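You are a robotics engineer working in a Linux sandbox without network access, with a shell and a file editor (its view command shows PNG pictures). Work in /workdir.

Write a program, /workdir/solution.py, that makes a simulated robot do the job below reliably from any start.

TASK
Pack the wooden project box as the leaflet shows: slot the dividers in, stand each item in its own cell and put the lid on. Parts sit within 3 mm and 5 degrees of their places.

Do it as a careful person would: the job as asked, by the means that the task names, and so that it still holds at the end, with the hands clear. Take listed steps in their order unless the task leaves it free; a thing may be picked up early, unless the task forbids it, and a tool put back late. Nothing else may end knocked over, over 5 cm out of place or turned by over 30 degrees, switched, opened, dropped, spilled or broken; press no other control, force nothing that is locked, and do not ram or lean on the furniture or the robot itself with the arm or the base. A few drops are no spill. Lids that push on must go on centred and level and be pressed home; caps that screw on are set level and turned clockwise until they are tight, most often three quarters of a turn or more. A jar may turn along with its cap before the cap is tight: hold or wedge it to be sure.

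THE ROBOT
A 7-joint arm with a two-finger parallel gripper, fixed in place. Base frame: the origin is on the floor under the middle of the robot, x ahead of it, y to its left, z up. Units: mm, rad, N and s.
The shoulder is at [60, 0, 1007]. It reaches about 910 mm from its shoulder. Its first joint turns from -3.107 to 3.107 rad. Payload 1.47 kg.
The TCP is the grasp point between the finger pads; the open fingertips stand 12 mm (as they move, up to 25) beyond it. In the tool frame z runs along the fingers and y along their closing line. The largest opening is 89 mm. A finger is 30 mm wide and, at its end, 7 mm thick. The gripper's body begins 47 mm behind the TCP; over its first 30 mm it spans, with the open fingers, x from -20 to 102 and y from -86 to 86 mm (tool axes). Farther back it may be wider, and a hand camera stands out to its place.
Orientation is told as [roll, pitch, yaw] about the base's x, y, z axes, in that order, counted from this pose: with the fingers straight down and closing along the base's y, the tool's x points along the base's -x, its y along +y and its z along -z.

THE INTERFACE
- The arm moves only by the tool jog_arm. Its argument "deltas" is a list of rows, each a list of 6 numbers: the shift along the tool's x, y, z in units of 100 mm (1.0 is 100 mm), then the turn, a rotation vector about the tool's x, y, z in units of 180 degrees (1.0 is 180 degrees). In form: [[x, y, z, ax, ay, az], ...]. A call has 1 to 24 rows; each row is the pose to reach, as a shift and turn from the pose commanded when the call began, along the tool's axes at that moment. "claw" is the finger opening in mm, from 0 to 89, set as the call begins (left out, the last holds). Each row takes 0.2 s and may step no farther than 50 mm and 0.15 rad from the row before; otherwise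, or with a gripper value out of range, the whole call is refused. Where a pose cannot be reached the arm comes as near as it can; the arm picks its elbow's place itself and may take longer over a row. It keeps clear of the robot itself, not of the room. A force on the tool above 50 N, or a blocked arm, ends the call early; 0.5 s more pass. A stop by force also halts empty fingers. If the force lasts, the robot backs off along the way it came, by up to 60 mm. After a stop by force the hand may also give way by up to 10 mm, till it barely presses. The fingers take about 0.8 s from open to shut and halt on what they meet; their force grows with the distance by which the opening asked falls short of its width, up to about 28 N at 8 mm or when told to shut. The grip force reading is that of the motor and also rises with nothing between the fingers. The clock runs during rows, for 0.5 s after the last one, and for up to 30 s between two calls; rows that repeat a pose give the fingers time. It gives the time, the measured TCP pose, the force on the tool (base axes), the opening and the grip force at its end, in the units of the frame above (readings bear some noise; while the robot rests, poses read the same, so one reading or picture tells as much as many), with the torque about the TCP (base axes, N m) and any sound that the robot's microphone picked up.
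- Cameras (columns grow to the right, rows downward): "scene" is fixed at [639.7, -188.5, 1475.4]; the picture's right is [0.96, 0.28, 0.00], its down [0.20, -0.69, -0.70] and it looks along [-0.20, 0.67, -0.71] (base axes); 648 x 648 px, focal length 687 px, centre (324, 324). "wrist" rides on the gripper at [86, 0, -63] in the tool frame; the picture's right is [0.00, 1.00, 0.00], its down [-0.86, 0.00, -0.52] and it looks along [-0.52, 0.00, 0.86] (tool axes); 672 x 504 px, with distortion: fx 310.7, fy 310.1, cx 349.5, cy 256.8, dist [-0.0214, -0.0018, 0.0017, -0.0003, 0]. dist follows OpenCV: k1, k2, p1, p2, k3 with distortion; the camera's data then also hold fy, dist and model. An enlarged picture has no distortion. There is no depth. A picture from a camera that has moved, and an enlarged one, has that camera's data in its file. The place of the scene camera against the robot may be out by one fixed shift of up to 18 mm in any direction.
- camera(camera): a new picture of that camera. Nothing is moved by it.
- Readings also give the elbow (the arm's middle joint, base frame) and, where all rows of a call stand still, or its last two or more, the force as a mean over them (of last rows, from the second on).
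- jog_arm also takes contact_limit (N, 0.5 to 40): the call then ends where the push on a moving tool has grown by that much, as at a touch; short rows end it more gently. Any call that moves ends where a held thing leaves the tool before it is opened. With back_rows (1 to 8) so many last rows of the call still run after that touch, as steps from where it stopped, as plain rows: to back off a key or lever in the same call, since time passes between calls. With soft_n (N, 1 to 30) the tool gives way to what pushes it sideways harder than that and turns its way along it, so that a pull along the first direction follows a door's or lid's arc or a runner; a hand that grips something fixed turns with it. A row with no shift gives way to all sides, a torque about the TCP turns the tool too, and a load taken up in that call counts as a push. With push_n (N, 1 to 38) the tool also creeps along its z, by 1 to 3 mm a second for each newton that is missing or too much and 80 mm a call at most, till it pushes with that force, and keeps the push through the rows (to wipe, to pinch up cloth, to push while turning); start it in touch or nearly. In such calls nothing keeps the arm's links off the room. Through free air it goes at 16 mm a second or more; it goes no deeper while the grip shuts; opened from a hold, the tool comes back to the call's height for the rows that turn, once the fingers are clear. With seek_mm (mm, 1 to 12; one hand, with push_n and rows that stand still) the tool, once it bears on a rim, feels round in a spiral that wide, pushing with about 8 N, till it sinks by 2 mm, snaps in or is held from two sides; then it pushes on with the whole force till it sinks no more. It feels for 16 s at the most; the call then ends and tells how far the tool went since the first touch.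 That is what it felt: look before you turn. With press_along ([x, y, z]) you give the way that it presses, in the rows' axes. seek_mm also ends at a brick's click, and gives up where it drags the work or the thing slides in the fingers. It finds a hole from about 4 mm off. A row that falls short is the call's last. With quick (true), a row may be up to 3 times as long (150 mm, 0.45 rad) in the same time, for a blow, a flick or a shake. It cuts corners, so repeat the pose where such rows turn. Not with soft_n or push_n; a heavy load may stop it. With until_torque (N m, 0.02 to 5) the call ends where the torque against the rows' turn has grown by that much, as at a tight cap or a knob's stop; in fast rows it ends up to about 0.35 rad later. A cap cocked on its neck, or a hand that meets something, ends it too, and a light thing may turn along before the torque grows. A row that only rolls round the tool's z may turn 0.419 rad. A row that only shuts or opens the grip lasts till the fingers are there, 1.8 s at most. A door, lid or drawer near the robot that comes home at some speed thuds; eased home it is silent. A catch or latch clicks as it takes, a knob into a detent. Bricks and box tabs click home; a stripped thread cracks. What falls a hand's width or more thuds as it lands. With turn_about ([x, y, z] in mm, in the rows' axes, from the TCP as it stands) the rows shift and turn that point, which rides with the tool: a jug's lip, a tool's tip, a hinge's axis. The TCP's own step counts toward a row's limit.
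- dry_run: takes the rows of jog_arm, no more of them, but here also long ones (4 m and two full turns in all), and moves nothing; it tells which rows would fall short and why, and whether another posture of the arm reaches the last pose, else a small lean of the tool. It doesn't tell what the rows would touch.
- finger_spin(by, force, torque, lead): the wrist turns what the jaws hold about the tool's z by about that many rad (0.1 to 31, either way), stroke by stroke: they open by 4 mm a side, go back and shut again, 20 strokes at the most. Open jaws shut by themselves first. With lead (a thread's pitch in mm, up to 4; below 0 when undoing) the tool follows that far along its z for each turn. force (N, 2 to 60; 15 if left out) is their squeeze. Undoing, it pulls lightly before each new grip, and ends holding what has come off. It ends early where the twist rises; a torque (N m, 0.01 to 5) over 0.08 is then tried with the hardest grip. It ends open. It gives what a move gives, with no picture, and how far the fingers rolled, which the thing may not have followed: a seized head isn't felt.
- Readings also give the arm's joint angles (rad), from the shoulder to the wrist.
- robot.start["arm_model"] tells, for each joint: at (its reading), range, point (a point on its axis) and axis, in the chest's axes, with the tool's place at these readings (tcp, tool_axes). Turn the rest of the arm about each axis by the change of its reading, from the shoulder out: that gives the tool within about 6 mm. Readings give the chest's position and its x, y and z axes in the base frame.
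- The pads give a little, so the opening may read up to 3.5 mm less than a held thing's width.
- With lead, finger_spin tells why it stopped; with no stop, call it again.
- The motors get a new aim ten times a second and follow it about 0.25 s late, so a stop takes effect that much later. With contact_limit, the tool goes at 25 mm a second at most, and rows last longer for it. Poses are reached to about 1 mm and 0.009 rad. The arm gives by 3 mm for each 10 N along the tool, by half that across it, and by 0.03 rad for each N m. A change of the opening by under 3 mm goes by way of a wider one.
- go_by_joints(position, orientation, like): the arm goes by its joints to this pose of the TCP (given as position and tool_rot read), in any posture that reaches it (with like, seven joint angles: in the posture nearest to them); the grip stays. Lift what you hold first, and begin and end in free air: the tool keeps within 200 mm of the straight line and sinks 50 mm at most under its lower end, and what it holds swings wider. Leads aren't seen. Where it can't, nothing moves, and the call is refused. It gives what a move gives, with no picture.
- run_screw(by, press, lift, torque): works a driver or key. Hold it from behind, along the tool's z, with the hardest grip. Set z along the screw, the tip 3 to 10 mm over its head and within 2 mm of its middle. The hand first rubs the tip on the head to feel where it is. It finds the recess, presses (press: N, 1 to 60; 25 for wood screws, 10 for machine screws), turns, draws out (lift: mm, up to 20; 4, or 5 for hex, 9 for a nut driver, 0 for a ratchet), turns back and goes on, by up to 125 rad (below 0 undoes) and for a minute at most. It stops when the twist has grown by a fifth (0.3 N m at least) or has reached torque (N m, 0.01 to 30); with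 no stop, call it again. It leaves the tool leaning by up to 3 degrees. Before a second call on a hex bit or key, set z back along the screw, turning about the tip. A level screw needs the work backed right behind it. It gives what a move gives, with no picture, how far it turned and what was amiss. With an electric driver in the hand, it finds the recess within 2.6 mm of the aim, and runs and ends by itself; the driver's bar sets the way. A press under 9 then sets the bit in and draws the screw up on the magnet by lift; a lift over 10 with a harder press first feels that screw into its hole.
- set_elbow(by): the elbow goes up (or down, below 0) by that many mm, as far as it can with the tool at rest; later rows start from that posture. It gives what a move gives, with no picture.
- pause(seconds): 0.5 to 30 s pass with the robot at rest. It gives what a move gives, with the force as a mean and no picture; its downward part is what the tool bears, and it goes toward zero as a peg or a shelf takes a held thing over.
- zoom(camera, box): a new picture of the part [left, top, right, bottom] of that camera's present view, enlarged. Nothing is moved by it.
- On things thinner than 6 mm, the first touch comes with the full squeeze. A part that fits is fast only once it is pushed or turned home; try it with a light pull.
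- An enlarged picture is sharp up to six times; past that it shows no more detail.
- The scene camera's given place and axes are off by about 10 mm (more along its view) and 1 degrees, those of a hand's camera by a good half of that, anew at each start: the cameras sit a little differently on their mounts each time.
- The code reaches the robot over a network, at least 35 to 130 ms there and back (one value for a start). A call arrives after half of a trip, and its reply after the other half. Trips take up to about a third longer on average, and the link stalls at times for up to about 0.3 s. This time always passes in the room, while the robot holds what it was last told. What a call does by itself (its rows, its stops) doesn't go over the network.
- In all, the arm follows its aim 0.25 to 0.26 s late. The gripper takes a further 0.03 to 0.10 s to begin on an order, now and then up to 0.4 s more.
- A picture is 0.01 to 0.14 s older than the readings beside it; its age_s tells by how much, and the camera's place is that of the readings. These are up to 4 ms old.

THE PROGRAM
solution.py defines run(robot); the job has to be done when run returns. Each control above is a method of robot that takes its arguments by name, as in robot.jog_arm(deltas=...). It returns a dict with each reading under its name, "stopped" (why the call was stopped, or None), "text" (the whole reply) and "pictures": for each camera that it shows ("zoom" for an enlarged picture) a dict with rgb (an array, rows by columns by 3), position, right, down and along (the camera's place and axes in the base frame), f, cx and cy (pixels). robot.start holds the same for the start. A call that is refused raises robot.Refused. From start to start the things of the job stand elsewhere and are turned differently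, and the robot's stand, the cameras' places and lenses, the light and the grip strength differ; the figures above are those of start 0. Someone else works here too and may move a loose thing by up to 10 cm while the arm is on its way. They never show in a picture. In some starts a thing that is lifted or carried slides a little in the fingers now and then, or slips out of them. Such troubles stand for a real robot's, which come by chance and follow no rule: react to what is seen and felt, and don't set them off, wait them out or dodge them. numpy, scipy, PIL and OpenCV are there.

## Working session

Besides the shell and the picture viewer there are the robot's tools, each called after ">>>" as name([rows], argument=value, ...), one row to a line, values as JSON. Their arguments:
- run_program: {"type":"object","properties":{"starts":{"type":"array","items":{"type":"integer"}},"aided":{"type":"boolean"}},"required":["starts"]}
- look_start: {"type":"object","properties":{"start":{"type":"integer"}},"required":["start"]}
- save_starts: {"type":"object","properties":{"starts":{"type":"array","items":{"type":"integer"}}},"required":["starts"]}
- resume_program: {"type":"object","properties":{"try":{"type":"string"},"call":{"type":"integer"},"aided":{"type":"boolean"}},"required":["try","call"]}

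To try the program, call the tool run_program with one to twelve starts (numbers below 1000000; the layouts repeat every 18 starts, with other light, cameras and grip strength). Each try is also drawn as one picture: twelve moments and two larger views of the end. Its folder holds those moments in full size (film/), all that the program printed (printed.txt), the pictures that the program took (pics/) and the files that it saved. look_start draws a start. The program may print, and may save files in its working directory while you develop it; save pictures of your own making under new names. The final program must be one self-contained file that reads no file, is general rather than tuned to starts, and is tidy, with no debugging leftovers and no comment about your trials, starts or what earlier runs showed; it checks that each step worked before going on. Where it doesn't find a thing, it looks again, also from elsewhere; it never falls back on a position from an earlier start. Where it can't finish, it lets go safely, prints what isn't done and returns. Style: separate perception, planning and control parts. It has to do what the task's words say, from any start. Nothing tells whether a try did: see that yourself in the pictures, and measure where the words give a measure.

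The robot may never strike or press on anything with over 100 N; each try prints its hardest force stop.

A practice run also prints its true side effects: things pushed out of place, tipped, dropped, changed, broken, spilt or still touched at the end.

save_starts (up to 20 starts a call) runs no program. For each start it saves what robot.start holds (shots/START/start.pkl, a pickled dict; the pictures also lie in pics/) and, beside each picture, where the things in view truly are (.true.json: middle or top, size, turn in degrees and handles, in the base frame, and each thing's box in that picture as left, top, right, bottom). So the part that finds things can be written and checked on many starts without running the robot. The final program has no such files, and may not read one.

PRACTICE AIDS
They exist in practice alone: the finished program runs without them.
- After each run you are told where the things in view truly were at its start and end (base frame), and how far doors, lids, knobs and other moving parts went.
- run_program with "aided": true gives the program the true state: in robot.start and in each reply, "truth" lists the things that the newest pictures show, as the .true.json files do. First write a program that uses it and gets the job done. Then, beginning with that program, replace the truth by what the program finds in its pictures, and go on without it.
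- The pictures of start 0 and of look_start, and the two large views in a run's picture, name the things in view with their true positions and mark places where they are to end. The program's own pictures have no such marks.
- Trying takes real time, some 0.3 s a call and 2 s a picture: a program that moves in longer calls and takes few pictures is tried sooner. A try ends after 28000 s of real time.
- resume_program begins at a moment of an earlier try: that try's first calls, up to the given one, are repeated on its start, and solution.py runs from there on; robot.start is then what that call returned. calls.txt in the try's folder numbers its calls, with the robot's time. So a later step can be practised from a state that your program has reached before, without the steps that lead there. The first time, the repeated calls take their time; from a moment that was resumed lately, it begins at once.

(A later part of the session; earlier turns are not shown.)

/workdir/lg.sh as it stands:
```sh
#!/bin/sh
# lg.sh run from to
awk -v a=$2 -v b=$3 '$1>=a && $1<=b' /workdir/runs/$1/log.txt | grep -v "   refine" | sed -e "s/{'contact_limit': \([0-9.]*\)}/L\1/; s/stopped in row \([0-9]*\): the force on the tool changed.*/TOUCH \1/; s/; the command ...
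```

>>> run_program(starts=[35,22,19], aided=true)

```text
start 35: the program ran to its end; ended at 192 s after 135 calls; force stops 0; side effects: none; picture: runs/009_start35/film.png
truly, at the start (base frame, mm): long divider middle [525.0, 221.0, 767.0], turned -45.0 degrees; long divider middle [547.0, 243.0, 767.0], turned -45.0 degrees; short divider middle [460.0, 155.0, 767.0], turned -45.0 degrees; short divider middle [482.0, 177.0, 767.0], turned -45.0 degrees; short divider middle [504.0, 199.0, 767.0], turned -45.0 degrees; small dye bottle middle [395.0, 304.0, 778.0], turned 131.0 degrees; small dye bottle middle [154.0, 655.0, 778.0], turned 111.0 degrees; small dye bottle middle [91.0, 540.0, 778.0], turned -6.0 degrees; small dye bottle middle [133.0, 461.0, 778.0], turned -125.0 degrees; waxed thread spool middle [212.0, 382.0, 777.0], turned 54.0 degrees; waxed thread spool middle [226.0, 705.0, 777.0], turned -82.0 degrees; waxed thread spool middle [69.0, 743.0, 768.0], turned -110.0 degrees; waxed thread spool middle [292.0, 354.0, 777.0], turned 17.0 degrees; edge slicker middle [296.0, 682.0, 778.0], turned 14.0 degrees; beeswax stick middle [3.0, 683.0, 756.0], turned 46.0 degrees; rivet tin middle [225.0, 472.0, 776.0], turned -22.0 degrees
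truly, at the end (base frame, mm): long divider middle [525.0, 221.0, 767.0], turned -45.0 degrees; long divider middle [547.0, 243.0, 767.0], turned -45.0 degrees; short divider middle [460.0, 155.0, 767.0], turned -45.0 degrees; short divider middle [482.0, 177.0, 767.0], turned -45.0 degrees; short divider middle [504.0, 199.0, 767.0], turned -45.0 degrees; small dye bottle middle [395.0, 304.0, 778.0], turned 131.0 degrees; small dye bottle middle [154.0, 655.0, 778.0], turned 111.0 degrees; small dye bottle middle [23.0, 586.0, 778.0], turned -12.0 degrees; small dye bottle middle [133.0, 461.0, 778.0], turned -125.0 degrees; waxed thread spool middle [212.0, 383.0, 777.0], turned 54.0 degrees; waxed thread spool middle [226.0, 705.0, 777.0], turned -82.0 degrees; waxed thread spool middle [69.0, 743.0, 768.0], turned -110.0 degrees; waxed thread spool middle [292.0, 354.0, 777.0], turned 17.0 degrees; edge slicker middle [296.0, 682.0, 778.0], turned 14.0 degrees; beeswax stick middle [3.0, 683.0, 756.0], turned 46.0 degrees; rivet tin middle [225.0, 472.0, 776.0], turned -22.0 degrees
0 0.0 -5.7 [  6. -61.] 0 [  6. -61.] | 1 22.8 0.1 [0. 0.] 0 [0. 0.] | 2 22.7 0.4 [-0.  0.] 0 [-0.  0.] | 3 23.0 0.3 [ -1. -10.] 3 [ -1. -25.] | 4 22.8 -0.1 [ 0. -9.] 2 [ -1. -13.] | 5 22.8 2.1 [1. 7.] 0 [1. 7.] | 0 22.8 0.1 [0. 9.] 2 [-1. 15.] | 1 22.6 -1.0 [1. 0.] 0 [1. 0.] | 2 22.6 -0.7 [0. 0.] 0 [0. 0.] | 3 22.8 0.4 [-1. -0.] 0 [-1. -0.] | 4 22.6 0.0 [0. 1.] 0 [0. 1.] | 5 22.7 2.2 [ -0. -10.] 2 [  0. -11.] |

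start 22: the program ran to its end; ended at 190 s after 135 calls; force stops 0; side effects: none; picture: runs/009_start22/film.png
truly, at the start (base frame, mm): long divider middle [525.0, 80.0, 767.0], turned -45.0 degrees; long divider middle [547.0, 102.0, 767.0], turned -45.0 degrees; short divider middle [460.0, 14.0, 767.0], turned -45.0 degrees; short divider middle [482.0, 36.0, 767.0], turned -45.0 degrees; short divider middle [503.0, 58.0, 767.0], turned -45.0 degrees; small dye bottle middle [250.0, 261.0, 778.0], turned -92.0 degrees; small dye bottle middle [130.0, 659.0, 769.0], turned -44.0 degrees; small dye bottle middle [269.0, 177.0, 778.0], turned -168.0 degrees; small dye bottle middle [281.0, 514.0, 778.0], turned 166.0 degrees; waxed thread spool middle [337.0, 222.0, 777.0], turned 115.0 degrees; waxed thread spool middle [110.0, 484.0, 777.0], turned -128.0 degrees; waxed thread spool middle [165.0, 435.0, 777.0], turned -138.0 degrees; waxed thread spool middle [224.0, 605.0, 777.0], turned -98.0 degrees; edge slicker middle [73.0, 530.0, 778.0], turned 48.0 degrees; beeswax stick middle [-9.0, 513.0, 767.0], turned -53.0 degrees; rivet tin middle [60.0, 590.0, 767.0], turned 54.0 degrees
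truly, at the end (base frame, mm): long divider middle [525.0, 80.0, 767.0], turned -45.0 degrees; long divider middle [547.0, 102.0, 767.0], turned -45.0 degrees; short divider middle [460.0, 14.0, 767.0], turned -45.0 degrees; short divider middle [482.0, 36.0, 767.0], turned -45.0 degrees; short divider middle [503.0, 58.0, 767.0], turned -45.0 degrees; small dye bottle middle [250.0, 261.0, 778.0], turned -92.0 degrees; small dye bottle middle [130.0, 659.0, 769.0], turned -44.0 degrees; small dye bottle middle [269.0, 177.0, 778.0], turned -168.0 degrees; small dye bottle middle [304.0, 483.0, 778.0], turned 163.0 degrees; waxed thread spool middle [337.0, 222.0, 777.0], turned 115.0 degrees; waxed thread spool middle [110.0, 484.0, 777.0], turned -128.0 degrees; waxed thread spool middle [165.0, 435.0, 777.0], turned -138.0 degrees; waxed thread spool middle [224.0, 605.0, 777.0], turned -98.0 degrees; edge slicker middle [73.0, 530.0, 778.0], turned 48.0 degrees; beeswax stick middle [-9.0, 513.0, 767.0], turned -53.0 degrees; rivet tin middle [60.0, 590.0, 767.0], turned 54.0 degrees
0 22.9 0.0 [-0.  9.] 2 [-1. 14.] | 1 22.9 -0.2 [-1.  0.] 0 [-1.  0.] | 2 22.9 -0.2 [0. 1.] 0 [0. 1.] | 3 22.5 0.1 [0. 0.] 0 [0. 0.] | 4 23.1 0.2 [-0. -0.] 0 [-0. -0.] | 5 22.9 2.3 [0. 9.] 3 [ 0. 17.] | 0 23.1 0.1 [-0. 10.] 2 [ 0. 28.] | 1 22.9 -0.7 [1. 0.] 0 [1. 0.] | 2 22.8 0.1 [1. 0.] 0 [1. 0.] | 3 22.7 0.1 [ -1. -10.] 3 [ -2. -10.] | 4 22.9 0.3 [-0.  0.] 0 [-0.  0.] | 5 23.0 2.4 [-0. -9.] 3 [ -1. -17.] |

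start 19: the program ran to its end; ended at 187 s after 135 calls; force stops 0; side effects: none; picture: runs/009_start19/film.png
truly, at the start (base frame, mm): long divider middle [528.0, -65.0, 767.0], turned -90.0 degrees; long divider middle [559.0, -65.0, 767.0], turned -90.0 degrees; short divider middle [435.0, -65.0, 767.0], turned -90.0 degrees; short divider middle [466.0, -65.0, 767.0], turned -90.0 degrees; short divider middle [497.0, -65.0, 767.0], turned -90.0 degrees; small dye bottle middle [490.0, 100.0, 778.0], turned 171.0 degrees; small dye bottle middle [489.0, 611.0, 769.0], turned -135.0 degrees; small dye bottle middle [453.0, 181.0, 778.0], turned 38.0 degrees; small dye bottle middle [607.0, 426.0, 778.0], turned -98.0 degrees; waxed thread spool middle [567.0, 640.0, 768.0], turned -24.0 degrees; waxed thread spool middle [503.0, 412.0, 777.0], turned -99.0 degrees; waxed thread spool middle [701.0, 461.0, 777.0], turned -162.0 degrees; waxed thread spool middle [406.0, 268.0, 777.0], turned 66.0 degrees; edge slicker middle [468.0, 249.0, 778.0], turned -150.0 degrees; beeswax stick middle [433.0, 417.0, 776.0], turned -35.0 degrees; rivet tin middle [660.0, 525.0, 776.0], turned -22.0 degrees
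truly, at the end (base frame, mm): long divider middle [528.0, -65.0, 767.0], turned -90.0 degrees; long divider middle [559.0, -65.0, 767.0], turned -90.0 degrees; short divider middle [435.0, -65.0, 767.0], turned -90.0 degrees; short divider middle [466.0, -65.0, 767.0], turned -90.0 degrees; short divider middle [497.0, -65.0, 767.0], turned -90.0 degrees; small dye bottle middle [490.0, 100.0, 778.0], turned 171.0 degrees; small dye bottle middle [489.0, 611.0, 769.0], turned -135.0 degrees; small dye bottle middle [453.0, 181.0, 778.0], turned 38.0 degrees; small dye bottle middle [644.0, 398.0, 778.0], turned -88.0 degrees; waxed thread spool middle [503.0, 412.0, 777.0], turned -99.0 degrees; waxed thread spool middle [701.0, 461.0, 777.0], turned -163.0 degrees; waxed thread spool middle [406.0, 268.0, 777.0], turned 66.0 degrees; edge slicker middle [468.0, 249.0, 778.0], turned -150.0 degrees; beeswax stick middle [433.0, 417.0, 776.0], turned -35.0 degrees; rivet tin middle [660.0, 525.0, 776.0], turned -22.0 degrees; short leather stamp middle [424.0, 572.0, 778.0], turned 121.0 degrees
0 22.8 0.2 [ 0. 10.] 2 [ 0. 10.] | 1 23.0 0.2 [0. 0.] 0 [0. 0.] | 2 22.9 0.9 [0. 0.] 0 [0. 0.] | 3 22.8 0.5 [-2. -1.] 0 [-2. -1.] | 4 22.9 1.5 [2. 0.] 0 [2. 0.] | 5 22.6 1.9 [-1.  7.] 0 [-1.  7.] | 0 22.8 0.2 [-0.  9.] 2 [-0.  9.] | 1 22.8 0.6 [-0. -1.] 0 [-0. -1.] | 2 22.7 11.5 [0. 0.] 0 [0. 0.] | 3 22.9 0.1 [ 1. 10.] 2 [ 1. 10.] | 4 22.6 16.3 [10. 11.] 14 [10.  1.] | 5 22.7 2.1 [ 1. 10.] 2 [ 1. 16.] |
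```

```bash
cd /workdir && ./lg.sh 009_start19 1 135 | awk '{ if ($0 !~ /w 4[01]\./) print }' | sed -e 's/err \[[^]]*\] \[[^]]*\]//' | cut -c1-140 | sed -n '11,23p;34,46p'
```

```text
29 jog 44.30 6 [609.2 415.1 826.1]  F [0.7 0.5 -0.9] [-0.02, 0.02, 0.02] w 22.90 27.60 
30 jog 46.70 11 L2.5 [608.8 416.3 818.9]  F [0.2 -0.2 0.7] [-0.01, 0.0, 0.01] w 22.90 28.00 TOUCH 9
38 jog 55.80 3 [610.6 415.4 816.7]  F [0.12 0.02 0.3] [0.0, 0.0, 0.01] w 22.80 10.60 
39 jog 57.50 6 [608.2 415. 901.5]  F [-0.2 -0.3 -0.9] [-0.03, 0.01, 0.04] w 22.80 11.30 
40 jog 59.30 6 [608.9 416. 824.1]  F [0.8 0.6 -0.1] [-0.03, 0.02, 0.0] w 22.80 10.50 
41 jog 61.70 11 L2.5 [609.1 415.8 816.5]  F [-1. 0.2 0.2] [-0.01, 0.03, -0.04] w 22.80 11.10 TOUCH 9
49 jog 71.10 3 [606.6 415. 817.4]  F [-0.13 -0.36 -0.18] [0.02, -0.02, -0.01] w 22.90 28.10 
50 jog 72.90 6 [608.5 415.8 902.3]  F [-0.5 -0.6 0.2] [-0.01, -0.03, -0.03] w 22.90 27.80 
51 jog 74.60 6 [607.3 416.9 824.3]  F [-0.2 -1.1 -0.4] [0.02, 0.0, 0.0] w 22.90 27.60 
52 jog 77.30 11 L2.5 [606.5 415.9 817.5]  F [0.6 -0.2 0.2] [-0.01, -0.02, 0.0] w 22.90 27.90 TOUCH 9
53 jog 78.40 3 [606.4 415.9 817.4]  F [0.27 0.2 -0.16] [-0.01, 0.03, 0.03] w 22.90 1.50 
61 jog 87.70 3 [609.1 416.5 816.]  F [0.09 0.01 2.76] [0.06, -0.01, 0.0] w 22.60 27.70 
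62 jog 89.50 6 [607.9 415.4 899.4]  F [-0.8 -0.3 -1.1] [0.0, 0.0, 0.01] w 22.60 27.70 
94 jog 132.90 3 [617.6 402.3 819.1]  F [0.14 -0.19 0.14] [-0.01, 0.01, 0.03] w 22.70 27.80 
95 jog 134.70 6 [617.9 400.8 900.5]  F [-0.1 -0.7 -1.6] [0.01, -0.03, 0.01] w 22.70 27.60 
96 jog 136.40 6 [618.5 401.6 829.3]  F [-1.6 -0.3 6.8] [-0.09, 0.0, -0.02] w 22.70 28.20 
97 jog 137.80 11 L2.5 [618.1 402.1 829.5]  F [0.2 -1.2 1.5] [-0.04, -0.02, -0.01] w 22.70 28.20 TOUCH 4
105 jog 147.20 3 [615.8 401.8 816.1]  F [-0.01 -0.15 1.54] [-0.01, 0.04, -0.01] w 22.90 10.60 
106 jog 149.00 6 [616.4 402.4 902.]  F [-0.6 0.1 0.2] [0.02, -0.02, 0.02] w 22.90 10.30 
107 jog 150.70 6 [615.2 402.9 822.8]  F [-0.8 -0.5 0.] [0.01, -0.02, 0.0] w 22.90 10.60 
108 jog 153.10 11 L2.5 [615.7 402.1 816.1]  F [-0.4 -0.5 1.] [0.02, 0.02, 0.0] w 22.90 10.50 TOUCH 9
116 jog 162.50 3 [622.6 395.7 816.1]  F [0.22 -0.04 1.16] [0.06, 0.05, -0.02] w 22.60 27.70 
117 jog 164.30 6 [622.7 398.3 898.5]  F [0.2 0. -0.6] [0.0, 0.02, 0.03] w 22.60 28.00 
118 jog 166.10 6 [623.7 398.7 832.]  F [-2. -1.7 10.5] [0.01, 0.07, -0.02] w 0.20 21.70 
119 jog 167.20 11 L2.5 [623.5 397.8 832.3]  F [0.4 0. 0.7] [0.06, 0.02, -0.02] w 0.20 16.50 TOUCH 3
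120 jog 168.50 3 [623.5 396.7 833.6]  F [-0.26 0.04 2.41] [0.01, -0.03, -0.04] w 23.10 0.10 
```

```bash
cd /workdir && ls && wc -l src/*.py && cat src/00_head.py src/10_shapes.py
```

```text
ba0.py
boxdim.py
build.py
d.py
data.py
dev.py
devhead.py
devtail.py
ed.py
k.py
k2.py
lg.sh
meas.py
pics
probe_lib.py
runs
shots
solution.py
src
src_v1
start0
tile.py
v
x1.py
  131 src/00_head.py
  346 src/10_shapes.py
  463 src/20_see.py
  286 src/30_plan.py
  103 src/40_arm.py
  341 src/50_job.py
 1670 total
"""Packs the wooden project box: dividers, twelve items in their cells, lid.

The file has four parts: the shapes of the things, perception (fitting those shapes to
pictures), planning (reach, clearance, grasps) and control (the arm and the job's steps).
Units are mm, rad, N and s; poses are 4 x 4 matrices in the base frame.
"""
import dataclasses
import functools
import itertools

import cv2
import numpy as np
from scipy.optimize import least_squares
from scipy.spatial.transform import Rotation

EX, EY, EZ = np.eye(3)
QUARTER = np.pi / 2


class Trouble(Exception):
    """A step did not work as planned."""


# ----------------------------------------------------------------------------------------
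# Geometry
# ----------------------------------------------------------------------------------------

def unit(v):
    return v / (np.linalg.norm(v, axis=-1, keepdims=True) + 1e-12)


def wrap(angle, period=2 * np.pi):
    return (angle + period / 2) % period - period / 2


def bearing(v):
    return np.arctan2(v[1], v[0])


def level(angle):
    """The horizontal unit vector with this bearing."""
    return np.array([np.cos(angle), np.sin(angle), 0.0])


def turn(rotvec):
    return cv2.Rodrigues(np.asarray(rotvec, float))[0]


def turn_vector(matrix):
    return Rotation.from_matrix(matrix).as_rotvec()


def turn_between(a, b):
    """The least rotation that takes direction a to direction b."""
    axis = np.cross(a, b)
    return turn(unit(axis) * np.arctan2(np.linalg.norm(axis), a @ b))


def frame(position=(0, 0, 0), rotation=None):
    pose = np.eye(4)
    pose[:3, 3] = position
    if rotation is not None:
        pose[:3, :3] = rotation
    return pose


def inverse(pose):
    return frame(-pose[:3, 3] @ pose[:3, :3], pose[:3, :3].T)


def shifted(pose, shift):
    return frame(pose[:3, 3] + shift, pose[:3, :3])


def to_world(pose, points):
    return np.asarray(points, float) @ pose[:3, :3].T + pose[:3, 3]


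def to_local(pose, points):
    return (np.asarray(points, float) - pose[:3, 3]) @ pose[:3, :3]


def lean(pose):
    """The angle between a thing's own up and the vertical."""
    return np.arccos(np.clip(pose[2, 2], -1, 1))


def gap(a, b):
    """The distance and the angle between two poses."""
    return (np.linalg.norm(a[:3, 3] - b[:3, 3]),
            np.linalg.norm(turn_vector(a[:3, :3] @ b[:3, :3].T)))


def blend(a, b, share):
    twist = turn_vector(b[:3, :3] @ a[:3, :3].T)
    return frame(a[:3, 3] + share * (b - a)[:3, 3], turn(share * twist) @ a[:3, :3])


def straight(a, b, step, angle_step=0.03):
    """Evenly spaced poses from a, which is left out, to b."""
    distance, angle = gap(a, b)
    count = int(np.ceil(max(distance / step, angle / angle_step, 1)))
    return [blend(a, b, share) for share in np.linspace(0, 1, count + 1)[1:]]


def eased(distance, angle):
    """Shares of a move, one to a row, that start and end softly within the rows' limits."""
    full_rows = max(distance / 42, angle / 0.14, 0.01)
    rows = np.arange(np.ceil(full_rows + 4 if full_rows > 4 else 4 * np.sqrt(full_rows))) + 0.5
    speeds = np.minimum(np.minimum(rows, rows[::-1]), 4)
    return np.cumsum(speeds) / speeds.sum()


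def lattice(*axes):
    return np.stack(np.meshgrid(*axes, indexing="ij"), -1).reshape(-1, len(axes)).astype(float)


def block_distance(points, low, high):
    """Signed distance of points from an axis-parallel block."""
    d = np.maximum(np.asarray(low) - points, points - np.asarray(high))
    return np.linalg.norm(np.maximum(d, 0), axis=-1) + np.minimum(d.max(-1), 0)


def block_hides(eye, points, low, high):
    """Which points an axis-parallel block hides from the eye."""
    ray = points - eye + 1e-9
    a, b = (np.asarray(low) - eye) / ray, (np.asarray(high) - eye) / ray
    enter, leave = np.minimum(a, b).max(-1), np.maximum(a, b).min(-1)
    return (enter < leave) & (enter < 1) & (leave > 0)



# ----------------------------------------------------------------------------------------
# Shapes. Each has its origin in the middle of its foot. It tells its distance from points,
# what it hides, and the edges and painted patches that it shows to an eye.
# ----------------------------------------------------------------------------------------

ANY = np.zeros(3)
SIDES = (EX, -EX, EY, -EY)


def line(start, end, bright=ANY, facing=ANY, step=4.0):
    """Points of a straight edge: place, tangent, brighter side, side it is seen from."""
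    start, end = np.asarray(start, float), np.asarray(end, float)
    count = max(2, round(np.linalg.norm(end - start) / step))
    points = start + np.outer((np.arange(count) + 0.5) / count, end - start)
    return np.c_[points, np.tile(np.r_[unit(end - start), bright, facing], (count, 1))]


def rectangle(half, z, outward=0, step=4.0):
    """The edges of a level rectangle; outward is 1 or -1 if the outer or inner side is brighter."""
    half = np.r_[half, 0]
    return [line((n - np.cross(EZ, n)) * half + z * EZ, (n + np.cross(EZ, n)) * half + z * EZ,
                 outward * n, step=step) for n in SIDES]


def beside(outward):
    """The side from which an upright face is seen at more than a grazing angle."""
    return outward - 0.12 * EZ


def ridge(start, end, outward, step=6.0):
    """A top edge. Where the side under it shows, the top is the brighter of the two."""
    return [line(start, end, -outward, beside(outward), step),
            line(start, end, ANY, -beside(outward), step)]


def patch(points, facing):
    """Painted points: place, side they are seen from."""
    return np.c_[points, np.tile(facing, (len(points), 1))]


def block_skin(low, high, step):
    """Points spread over the faces of a block."""
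    points = lattice(*(np.linspace(a, b, int(np.ceil(abs(b - a) / step)) + 1)
                       for a, b in zip(low, high)))
    return points[(np.isclose(points, low) | np.isclose(points, high)).any(1)]


class Blocks:
    """A shape made of axis-parallel blocks, each given by two opposite corners."""

    is_round = False

    def __init__(self, blocks, lines=(), paints=()):
        self.blocks = np.sort(np.array(blocks, float), axis=1)
        self.lines = np.vstack([np.zeros((0, 12)), *lines])
        self.paints = dict(paints)
        self.low, self.high = self.blocks[:, 0].min(0), self.blocks[:, 1].max(0)
        self.middle = (self.low + self.high) / 2
        self.radius = np.linalg.norm(self.high - self.middle)

    def skin(self):
        return np.vstack([block_skin(low, high, max(3, 0.43 * min(high - low)))
                          for low, high in self.blocks])

    def distance(self, points):
        return np.min([block_distance(points, *block) for block in self.blocks], axis=0)

    def hides(self, eye, points, margin=-0.3):
        return np.any([block_hides(eye, points, low - margin, high + margin)
                       for low, high in self.blocks], axis=0)

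    def shown(self, eye, rows):
        points, facing = rows[:, :3], rows[:, -3:]
        faced = ~facing.any(1) | ((unit(eye - points) * facing).sum(1) > 0)
        return rows[faced & ~self.hides(eye, points)]

    def edges(self, eye):
        return self.shown(eye, self.lines)[:, :9]

    def patches(self, eye):
        return {paint: self.shown(eye, rows)[:, :3] for paint, rows in self.paints.items()}


class Round:
    """A turned shape. Its profile lists radius, height and the paint from there upward."""

    is_round = True
    STEPS = 40

    def __init__(self, *profile):
        corners, paints = [(0, profile[0][1])], [None]
        for a, b in zip(profile, profile[1:] + ((0, profile[-1][1]),)):
            count = int(np.ceil(np.hypot(b[0] - a[0], b[1] - a[1]) / 3))
            corners += list(np.linspace(a[:2], b[:2], count, endpoint=False))
            paints += [a[2]] * count
        self.r, self.z = np.array(corners + [(0, profile[-1][1])], float).T
        self.paints = np.array(paints)
        self.height, self.girth = self.z[-1], self.r.max()
        self.middle = EZ * (self.z[0] + self.height) / 2
        self.radius = np.hypot(self.girth, self.height - self.middle[2])
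        angles = np.arange(self.STEPS) * 2 * np.pi / self.STEPS
        self.out = np.stack([np.cos(angles), np.sin(angles), 0 * angles], -1)
        self.rings = self.r[:, None, None] * self.out + self.z[:, None, None] * EZ
        self.faces = (self.rings[1:] + self.rings[:-1]) / 2
        self.slope = unit(np.c_[np.diff(self.r), np.diff(self.z)])
        self.normals = self.slope[:, 1, None, None] * self.out - self.slope[:, 0, None, None] * EZ
        self.skin = self.rings[self.r > 0.4 * self.girth, ::2].reshape(-1, 3)

    def radius_at(self, z):
        return np.interp(z, self.z, self.r)

    def distance(self, points):
        z = points[..., 2]
        beside = (np.hypot(points[..., 0], points[..., 1])
                  - self.radius_at(np.clip(z, self.z[0] + 0.01, self.height - 0.01)))
        beyond = np.maximum(self.z[0] - z, z - self.height)
        return np.where((beside > 0) & (beyond > 0), np.hypot(beside, beyond),
                        np.maximum(beside, beyond))

    def hides(self, eye, points, margin=-0.3):
        along = np.arange(1.0, 2 * self.radius, 2.0)[:, None, None]
        toward = unit(eye - points)
        skip = np.maximum(((self.middle - points) * toward).sum(1) - self.radius, 0)
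        return (self.distance(points + toward * (skip[:, None] + along)) < margin).any(0)

    def edges(self, eye):
        """The outline: ring arcs where the surface turns away, and the flanks between them."""
        faced = ((eye - self.faces) * self.normals).sum(-1) > 0
        ring, step = np.nonzero(faced[1:] != faced[:-1])
        a, b = self.slope[ring], self.slope[ring + 1]
        convex = a[:, 0] * b[:, 1] > a[:, 1] * b[:, 0]
        rows = [np.c_[self.rings[ring + 1, step], np.cross(EZ, self.out[step])][convex]]
        r, z = self.faces[:, 0, 0], self.faces[:, 0, 2]
        dr, dz = self.slope.T
        cosine = (r * dz + (eye[2] - z) * dr) / (dz * np.hypot(eye[0], eye[1]) + 1e-9)
        for side in (1, -1):
            angle = bearing(eye) + side * np.arccos(np.clip(cosine, -1, 1))
            x, y = np.cos(angle), np.sin(angle)
            rows.append(np.c_[r * x, r * y, z, dr * x, dr * y, dz][abs(cosine) < 1])
        rows = np.vstack(rows)
        rows = rows[~self.hides(eye, rows[:, :3])]
        return np.c_[rows, np.zeros((len(rows), 3))]

    def patches(self, eye):
        faced = (unit(eye - self.faces) * self.normals).sum(-1) > 0.25
        faced[:, 1::2] = False
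        faced &= (self.paints.astype(bool) & (self.faces[:, 0, 0] > 3))[:, None]
        points, paints = self.faces[faced], self.paints[np.nonzero(faced)[0]]
        seen = ~self.hides(eye, points)
        return {paint: points[seen & (paints == paint)] for paint in sorted(set(paints))}


BOARD_HALF, BOARD_THICKNESS = np.array([399.0, 280.0]), 9.0
BOX_INNER, BOX_OUTER = np.array([104.0, 75.1, 0]), np.array([112.3, 83.35, 0])
BOX_FLOOR, BOX_RIM = 5.0, 70.2
GROOVES_X, GROOVES_Y, GROOVE_HALF = (-52.0, 0.0, 52.0), (25.0, -25.0), 2.38
CELLS_X, CELLS_Y = (-78.0, -26.0, 26.0, 78.0), (50.0, 0.0, -50.0)
DIVIDER_HEIGHT, DIVIDER_HALF, NOTCH_HALF = 36.0, 1.5, 2.2
RACK_PITCH, RACK_RAIL = 31.0, 55.0
LID_PLATE, LID_FRAME = np.array([112.5, 83.5]), np.array([102.5, 73.5])
LID_BAR, LID_LIP = 6.0, 5.0
LEAFLET_LEAN = np.radians(30)


def box_shape():
    blocks = [(-BOX_OUTER, BOX_OUTER + BOX_FLOOR * EZ)]
    lines = rectangle(BOX_OUTER[:2], BOX_RIM, step=8)
    for n in SIDES:
        t = np.cross(EZ, n)
        blocks.append((n * BOX_INNER - t * BOX_OUTER, (n + t) * BOX_OUTER + BOX_RIM * EZ))
        for z, bright in ((BOX_RIM, n), (BOX_FLOOR, -n)):
            lines.append(line((n - t) * BOX_INNER + z * EZ, (n + t) * BOX_INNER + z * EZ,
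                              bright, beside(-n), 6))
        for groove, side in itertools.product(GROOVES_Y if n[0] else GROOVES_X, (1, -1)):
            foot = n * BOX_INNER + t * (groove + side * GROOVE_HALF)
            lines.append(line(foot + 10 * EZ, foot + (BOX_RIM - 2) * EZ, side * t, beside(-n), 6))
    return Blocks(blocks, lines)


def divider_shape(length, paint, notches, mouth):
    """A divider whose notches open at the height of mouth."""
    x, y, z = length / 2, DIVIDER_HALF, DIVIDER_HEIGHT
    lines, faces = [], []
    for side in (1, -1):
        face, facing = side * y, beside(side * EY)
        lines += ridge((-x, face, z), (x, face, z), side * EY)
        lines.append(line((-x, face, 0), (x, face, 0), ANY, side * EY - 0.6 * EZ, 6))
        lines.append(line((side * x, -y, z), (side * x, y, z)))
        lines += [line((end, face, 2), (end, face, z - 1), ANY, facing, 2) for end in (x, -x)]
        for at in np.add(notches, side * NOTCH_HALF):
            lines.append(line((at, face, z / 2), (at, face, mouth), ANY, side * EY - EZ, 3))
            if mouth:
                lines.append(line((at, -y, z), (at, y, z), side * EX, step=1))
        faces.append(patch(lattice(np.linspace(8 - x, x - 8, 10), [face], [z - 12, z - 4]), facing))
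    return Blocks([((-x, -y, 0), (x, y, z))], lines, {paint: np.vstack(faces)})


def rack_shape(dividers):
    """The rack with its dividers, which stand side by side from the back to the front."""
    reach = RACK_PITCH * 2.5
    blocks = [((x - 6, -reach, 0), (x + 6, reach, 12)) for x in (RACK_RAIL, -RACK_RAIL)]
    lines, paints = [], {}
    for slot, shape in enumerate(dividers):
        shift = np.r_[rack_slot(slot), np.zeros(9)]
        blocks.append(shape.blocks[0] + shift[:3])
        lines.append(shape.lines + shift)
        for paint, rows in shape.paints.items():
            paints[paint] = np.vstack([paints.get(paint, np.zeros((0, 6))), rows + shift[:6]])
    return Blocks(blocks, lines, paints)


def rack_slot(slot):
    return EY * RACK_PITCH * (2 - slot)


class Lid(Blocks):
    """A clear plate with a wooden frame under it and a knob on top."""

    def __init__(self):
        outer, inner = np.r_[LID_FRAME, 0], np.r_[LID_FRAME - LID_BAR, 0]
        bars, lines, top = [], [], LID_LIP * EZ
        for n in SIDES:
            t = np.cross(EZ, n)
            bars.append((n * inner - t * outer, (n + t) * outer + top))
            lines += ridge((n - t) * outer + top, (n + t) * outer + top, n)
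            lines += ridge((n - t) * inner + top, (n + t) * inner + top, -n)
        super().__init__(bars, lines)
        self.plate = np.r_[-LID_PLATE, LID_LIP], np.r_[LID_PLATE, LID_LIP + 4]
        self.knob = Round((7, 10, "rosewood"), (7, 22, "rosewood"), (11.5, 24, "rosewood"),
                          (11.5, 34.5, "rosewood"), (10, 36, "rosewood"))
        self.radius = np.linalg.norm(LID_PLATE)
        self.skin = np.vstack([self.skin[::4], block_skin(*self.plate, 20)])

    def distance(self, points):
        return np.minimum(block_distance(points, *self.plate), self.knob.distance(points))

    def edges(self, eye):
        return np.vstack([super().edges(eye), self.knob.edges(eye)])

    def patches(self, eye):
        return self.knob.patches(eye)


def bottle(paint):
    return Round((15.4, 0, None), (16.1, 1.5, paint), (16.1, 8, None), (16.1, 28, paint),
                 (16.1, 37, paint), (11.6, 42, paint), (11.6, 57.8, paint), (10.4, 59, paint))


def spool(paint):
    return Round((17.7, 0, None), (17.7, 3, None), (17, 3.1, paint), (17, 50.3, paint),
                 (10.4, 51, None), (10.4, 55.7, "beech"))


def fingertip(opening):
    """How far the fingertips stand beyond the TCP."""
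    return np.sqrt(55 ** 2 - ((opening - 17) / 2) ** 2) - 29.8


@functools.lru_cache(maxsize=None)
def hand_shape(opening, with_camera=False):
    """Fingers, linkage, body, camera and wrist in the tool frame."""
    y, tip = opening / 2, fingertip(opening)
    finger = [((-15, y, tip - 40), (15, y + 7, tip)),
              ((-8, y + 7, tip - 44), (8, y + 12.5, tip - 6)),
              ((-13, y + 2, tip - 52), (13, y + 24, tip - 42)),
              ((-13, y / 2, tip - 80), (13, 0.8 * y + 51, tip - 52))]
    blocks = [np.array(block) * (1, side, 1) for block in finger for side in (1, -1)]
    blocks += [((-25, -51, -110), (27, 51, -47)), ((-40, -50, -270), (40, 50, -110)),
               ((-56, -25, -112), (-25, 25, -75))]
    if with_camera:
        blocks += [((27, -7, -125), (75, 7, -75)), ((70, -15, -82), (102, 15, -50))]
    return Blocks(blocks)


BOX, LID = box_shape(), Lid()
BOARD = Blocks([(np.r_[-BOARD_HALF, 0], np.r_[BOARD_HALF, BOARD_THICKNESS])],
               rectangle(BOARD_HALF, BOARD_THICKNESS, -1, 10))
TABLE = Blocks([((-2000, -2000, -40), (2000, 2000, 0))])
LEAFLET = Blocks([((-212, 0, 0), (212, 3, 300))],
                 [line((-212, 0, z), (212, 0, z), step=8) for z in (0, 300)]
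                 + [line((x, 0, 0), (x, 0, 300), step=8) for x in (-212, 212)],
                 {"paper": patch(lattice((-207, -72, 66, 207), [0], np.linspace(15, 255, 7)), ANY)})
LONG = divider_shape(214, "maple", GROOVES_X, DIVIDER_HEIGHT)
SHORT = divider_shape(156, "walnut", GROOVES_Y, 0)
RACK, EMPTY_RACK = rack_shape([LONG, LONG, SHORT, SHORT, SHORT]), rack_shape([])

# What the leaflet shows, in its order: name, shape and place in the box (x right, y back).
DIVIDERS = ([(f"long divider {i + 1}", LONG, frame((0, y, BOX_FLOOR)))
             for i, y in enumerate(GROOVES_Y)]
            + [(f"short divider {i + 1}", SHORT, frame((x, 0, BOX_FLOOR), turn(QUARTER * EZ)))
               for i, x in enumerate(GROOVES_X)])
ROWS = ([(f"{paint} bottle", bottle(paint)) for paint in ("red", "orange", "blue", "black")],
        [(f"{paint} spool", spool(paint)) for paint in ("cream", "green", "purple", "teal")],
        [("edge slicker", Round(*((r, z, "rosewood") for r, z in (
            (13.4, 0), (14.4, 1), (14.4, 9), (10.5, 13), (14.4, 17), (14.4, 22), (11.5, 25),
            (14.4, 28), (14.4, 35), (8.8, 41), (8.8, 56), (6, 59))))),
         ("beeswax stick", Round((15, 0, "yellow"), (16, 1, "yellow"), (16, 53, "yellow"),
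                                 (14.3, 55, "yellow"))),
         ("rivet tin", Round((17.9, 0, None), (18, 53, None), (17.2, 54, "steel"))),
         ("leather stamp", Round((14.7, 0, "brass"), (14.7, 7, "brass"), (7, 12, None),
                                 (7, 51, None), (8.8, 51, None), (8.8, 56, None),
                                 (6.5, 58, "steel")))])
ITEMS = [(name, shape, frame((x, y, BOX_FLOOR)))
         for row, y in zip(ROWS, CELLS_Y) for (name, shape), x in zip(row, CELLS_X)]
PARTS = {name: (shape, place) for name, shape, place in
         DIVIDERS + ITEMS + [("lid", LID, frame((0, 0, BOX_RIM - LID_LIP)))]}


@dataclasses.dataclass(eq=False)
class Thing:
    """A shape at a pose."""

    shape: object
    pose: np.ndarray

    @property
    def middle(self):
        return to_world(self.pose, self.shape.middle)

    @property
    def stands(self):
        return self.shape.is_round and lean(self.pose) < 0.02

    @property
    def skin(self):
        return to_world(self.pose, self.shape.skin)

    def distance(self, points):
        return self.shape.distance(to_local(self.pose, points))

    def hides(self, eye, points, margin):
        return self.shape.hides(to_local(self.pose, eye), to_local(self.pose, points), margin)


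def clearance(points, obstacles, enough=30.0):
    """The least distance between the points and the obstacles, up to enough."""
    least, squares = enough, (points * points).sum(1)
    for thing in obstacles:
        middle = thing.middle
        near = squares - points @ (2 * middle) < (thing.shape.radius + least) ** 2 - middle @ middle
        if near.any():
            least = min(least, thing.distance(points[near]).min())
    return least
```

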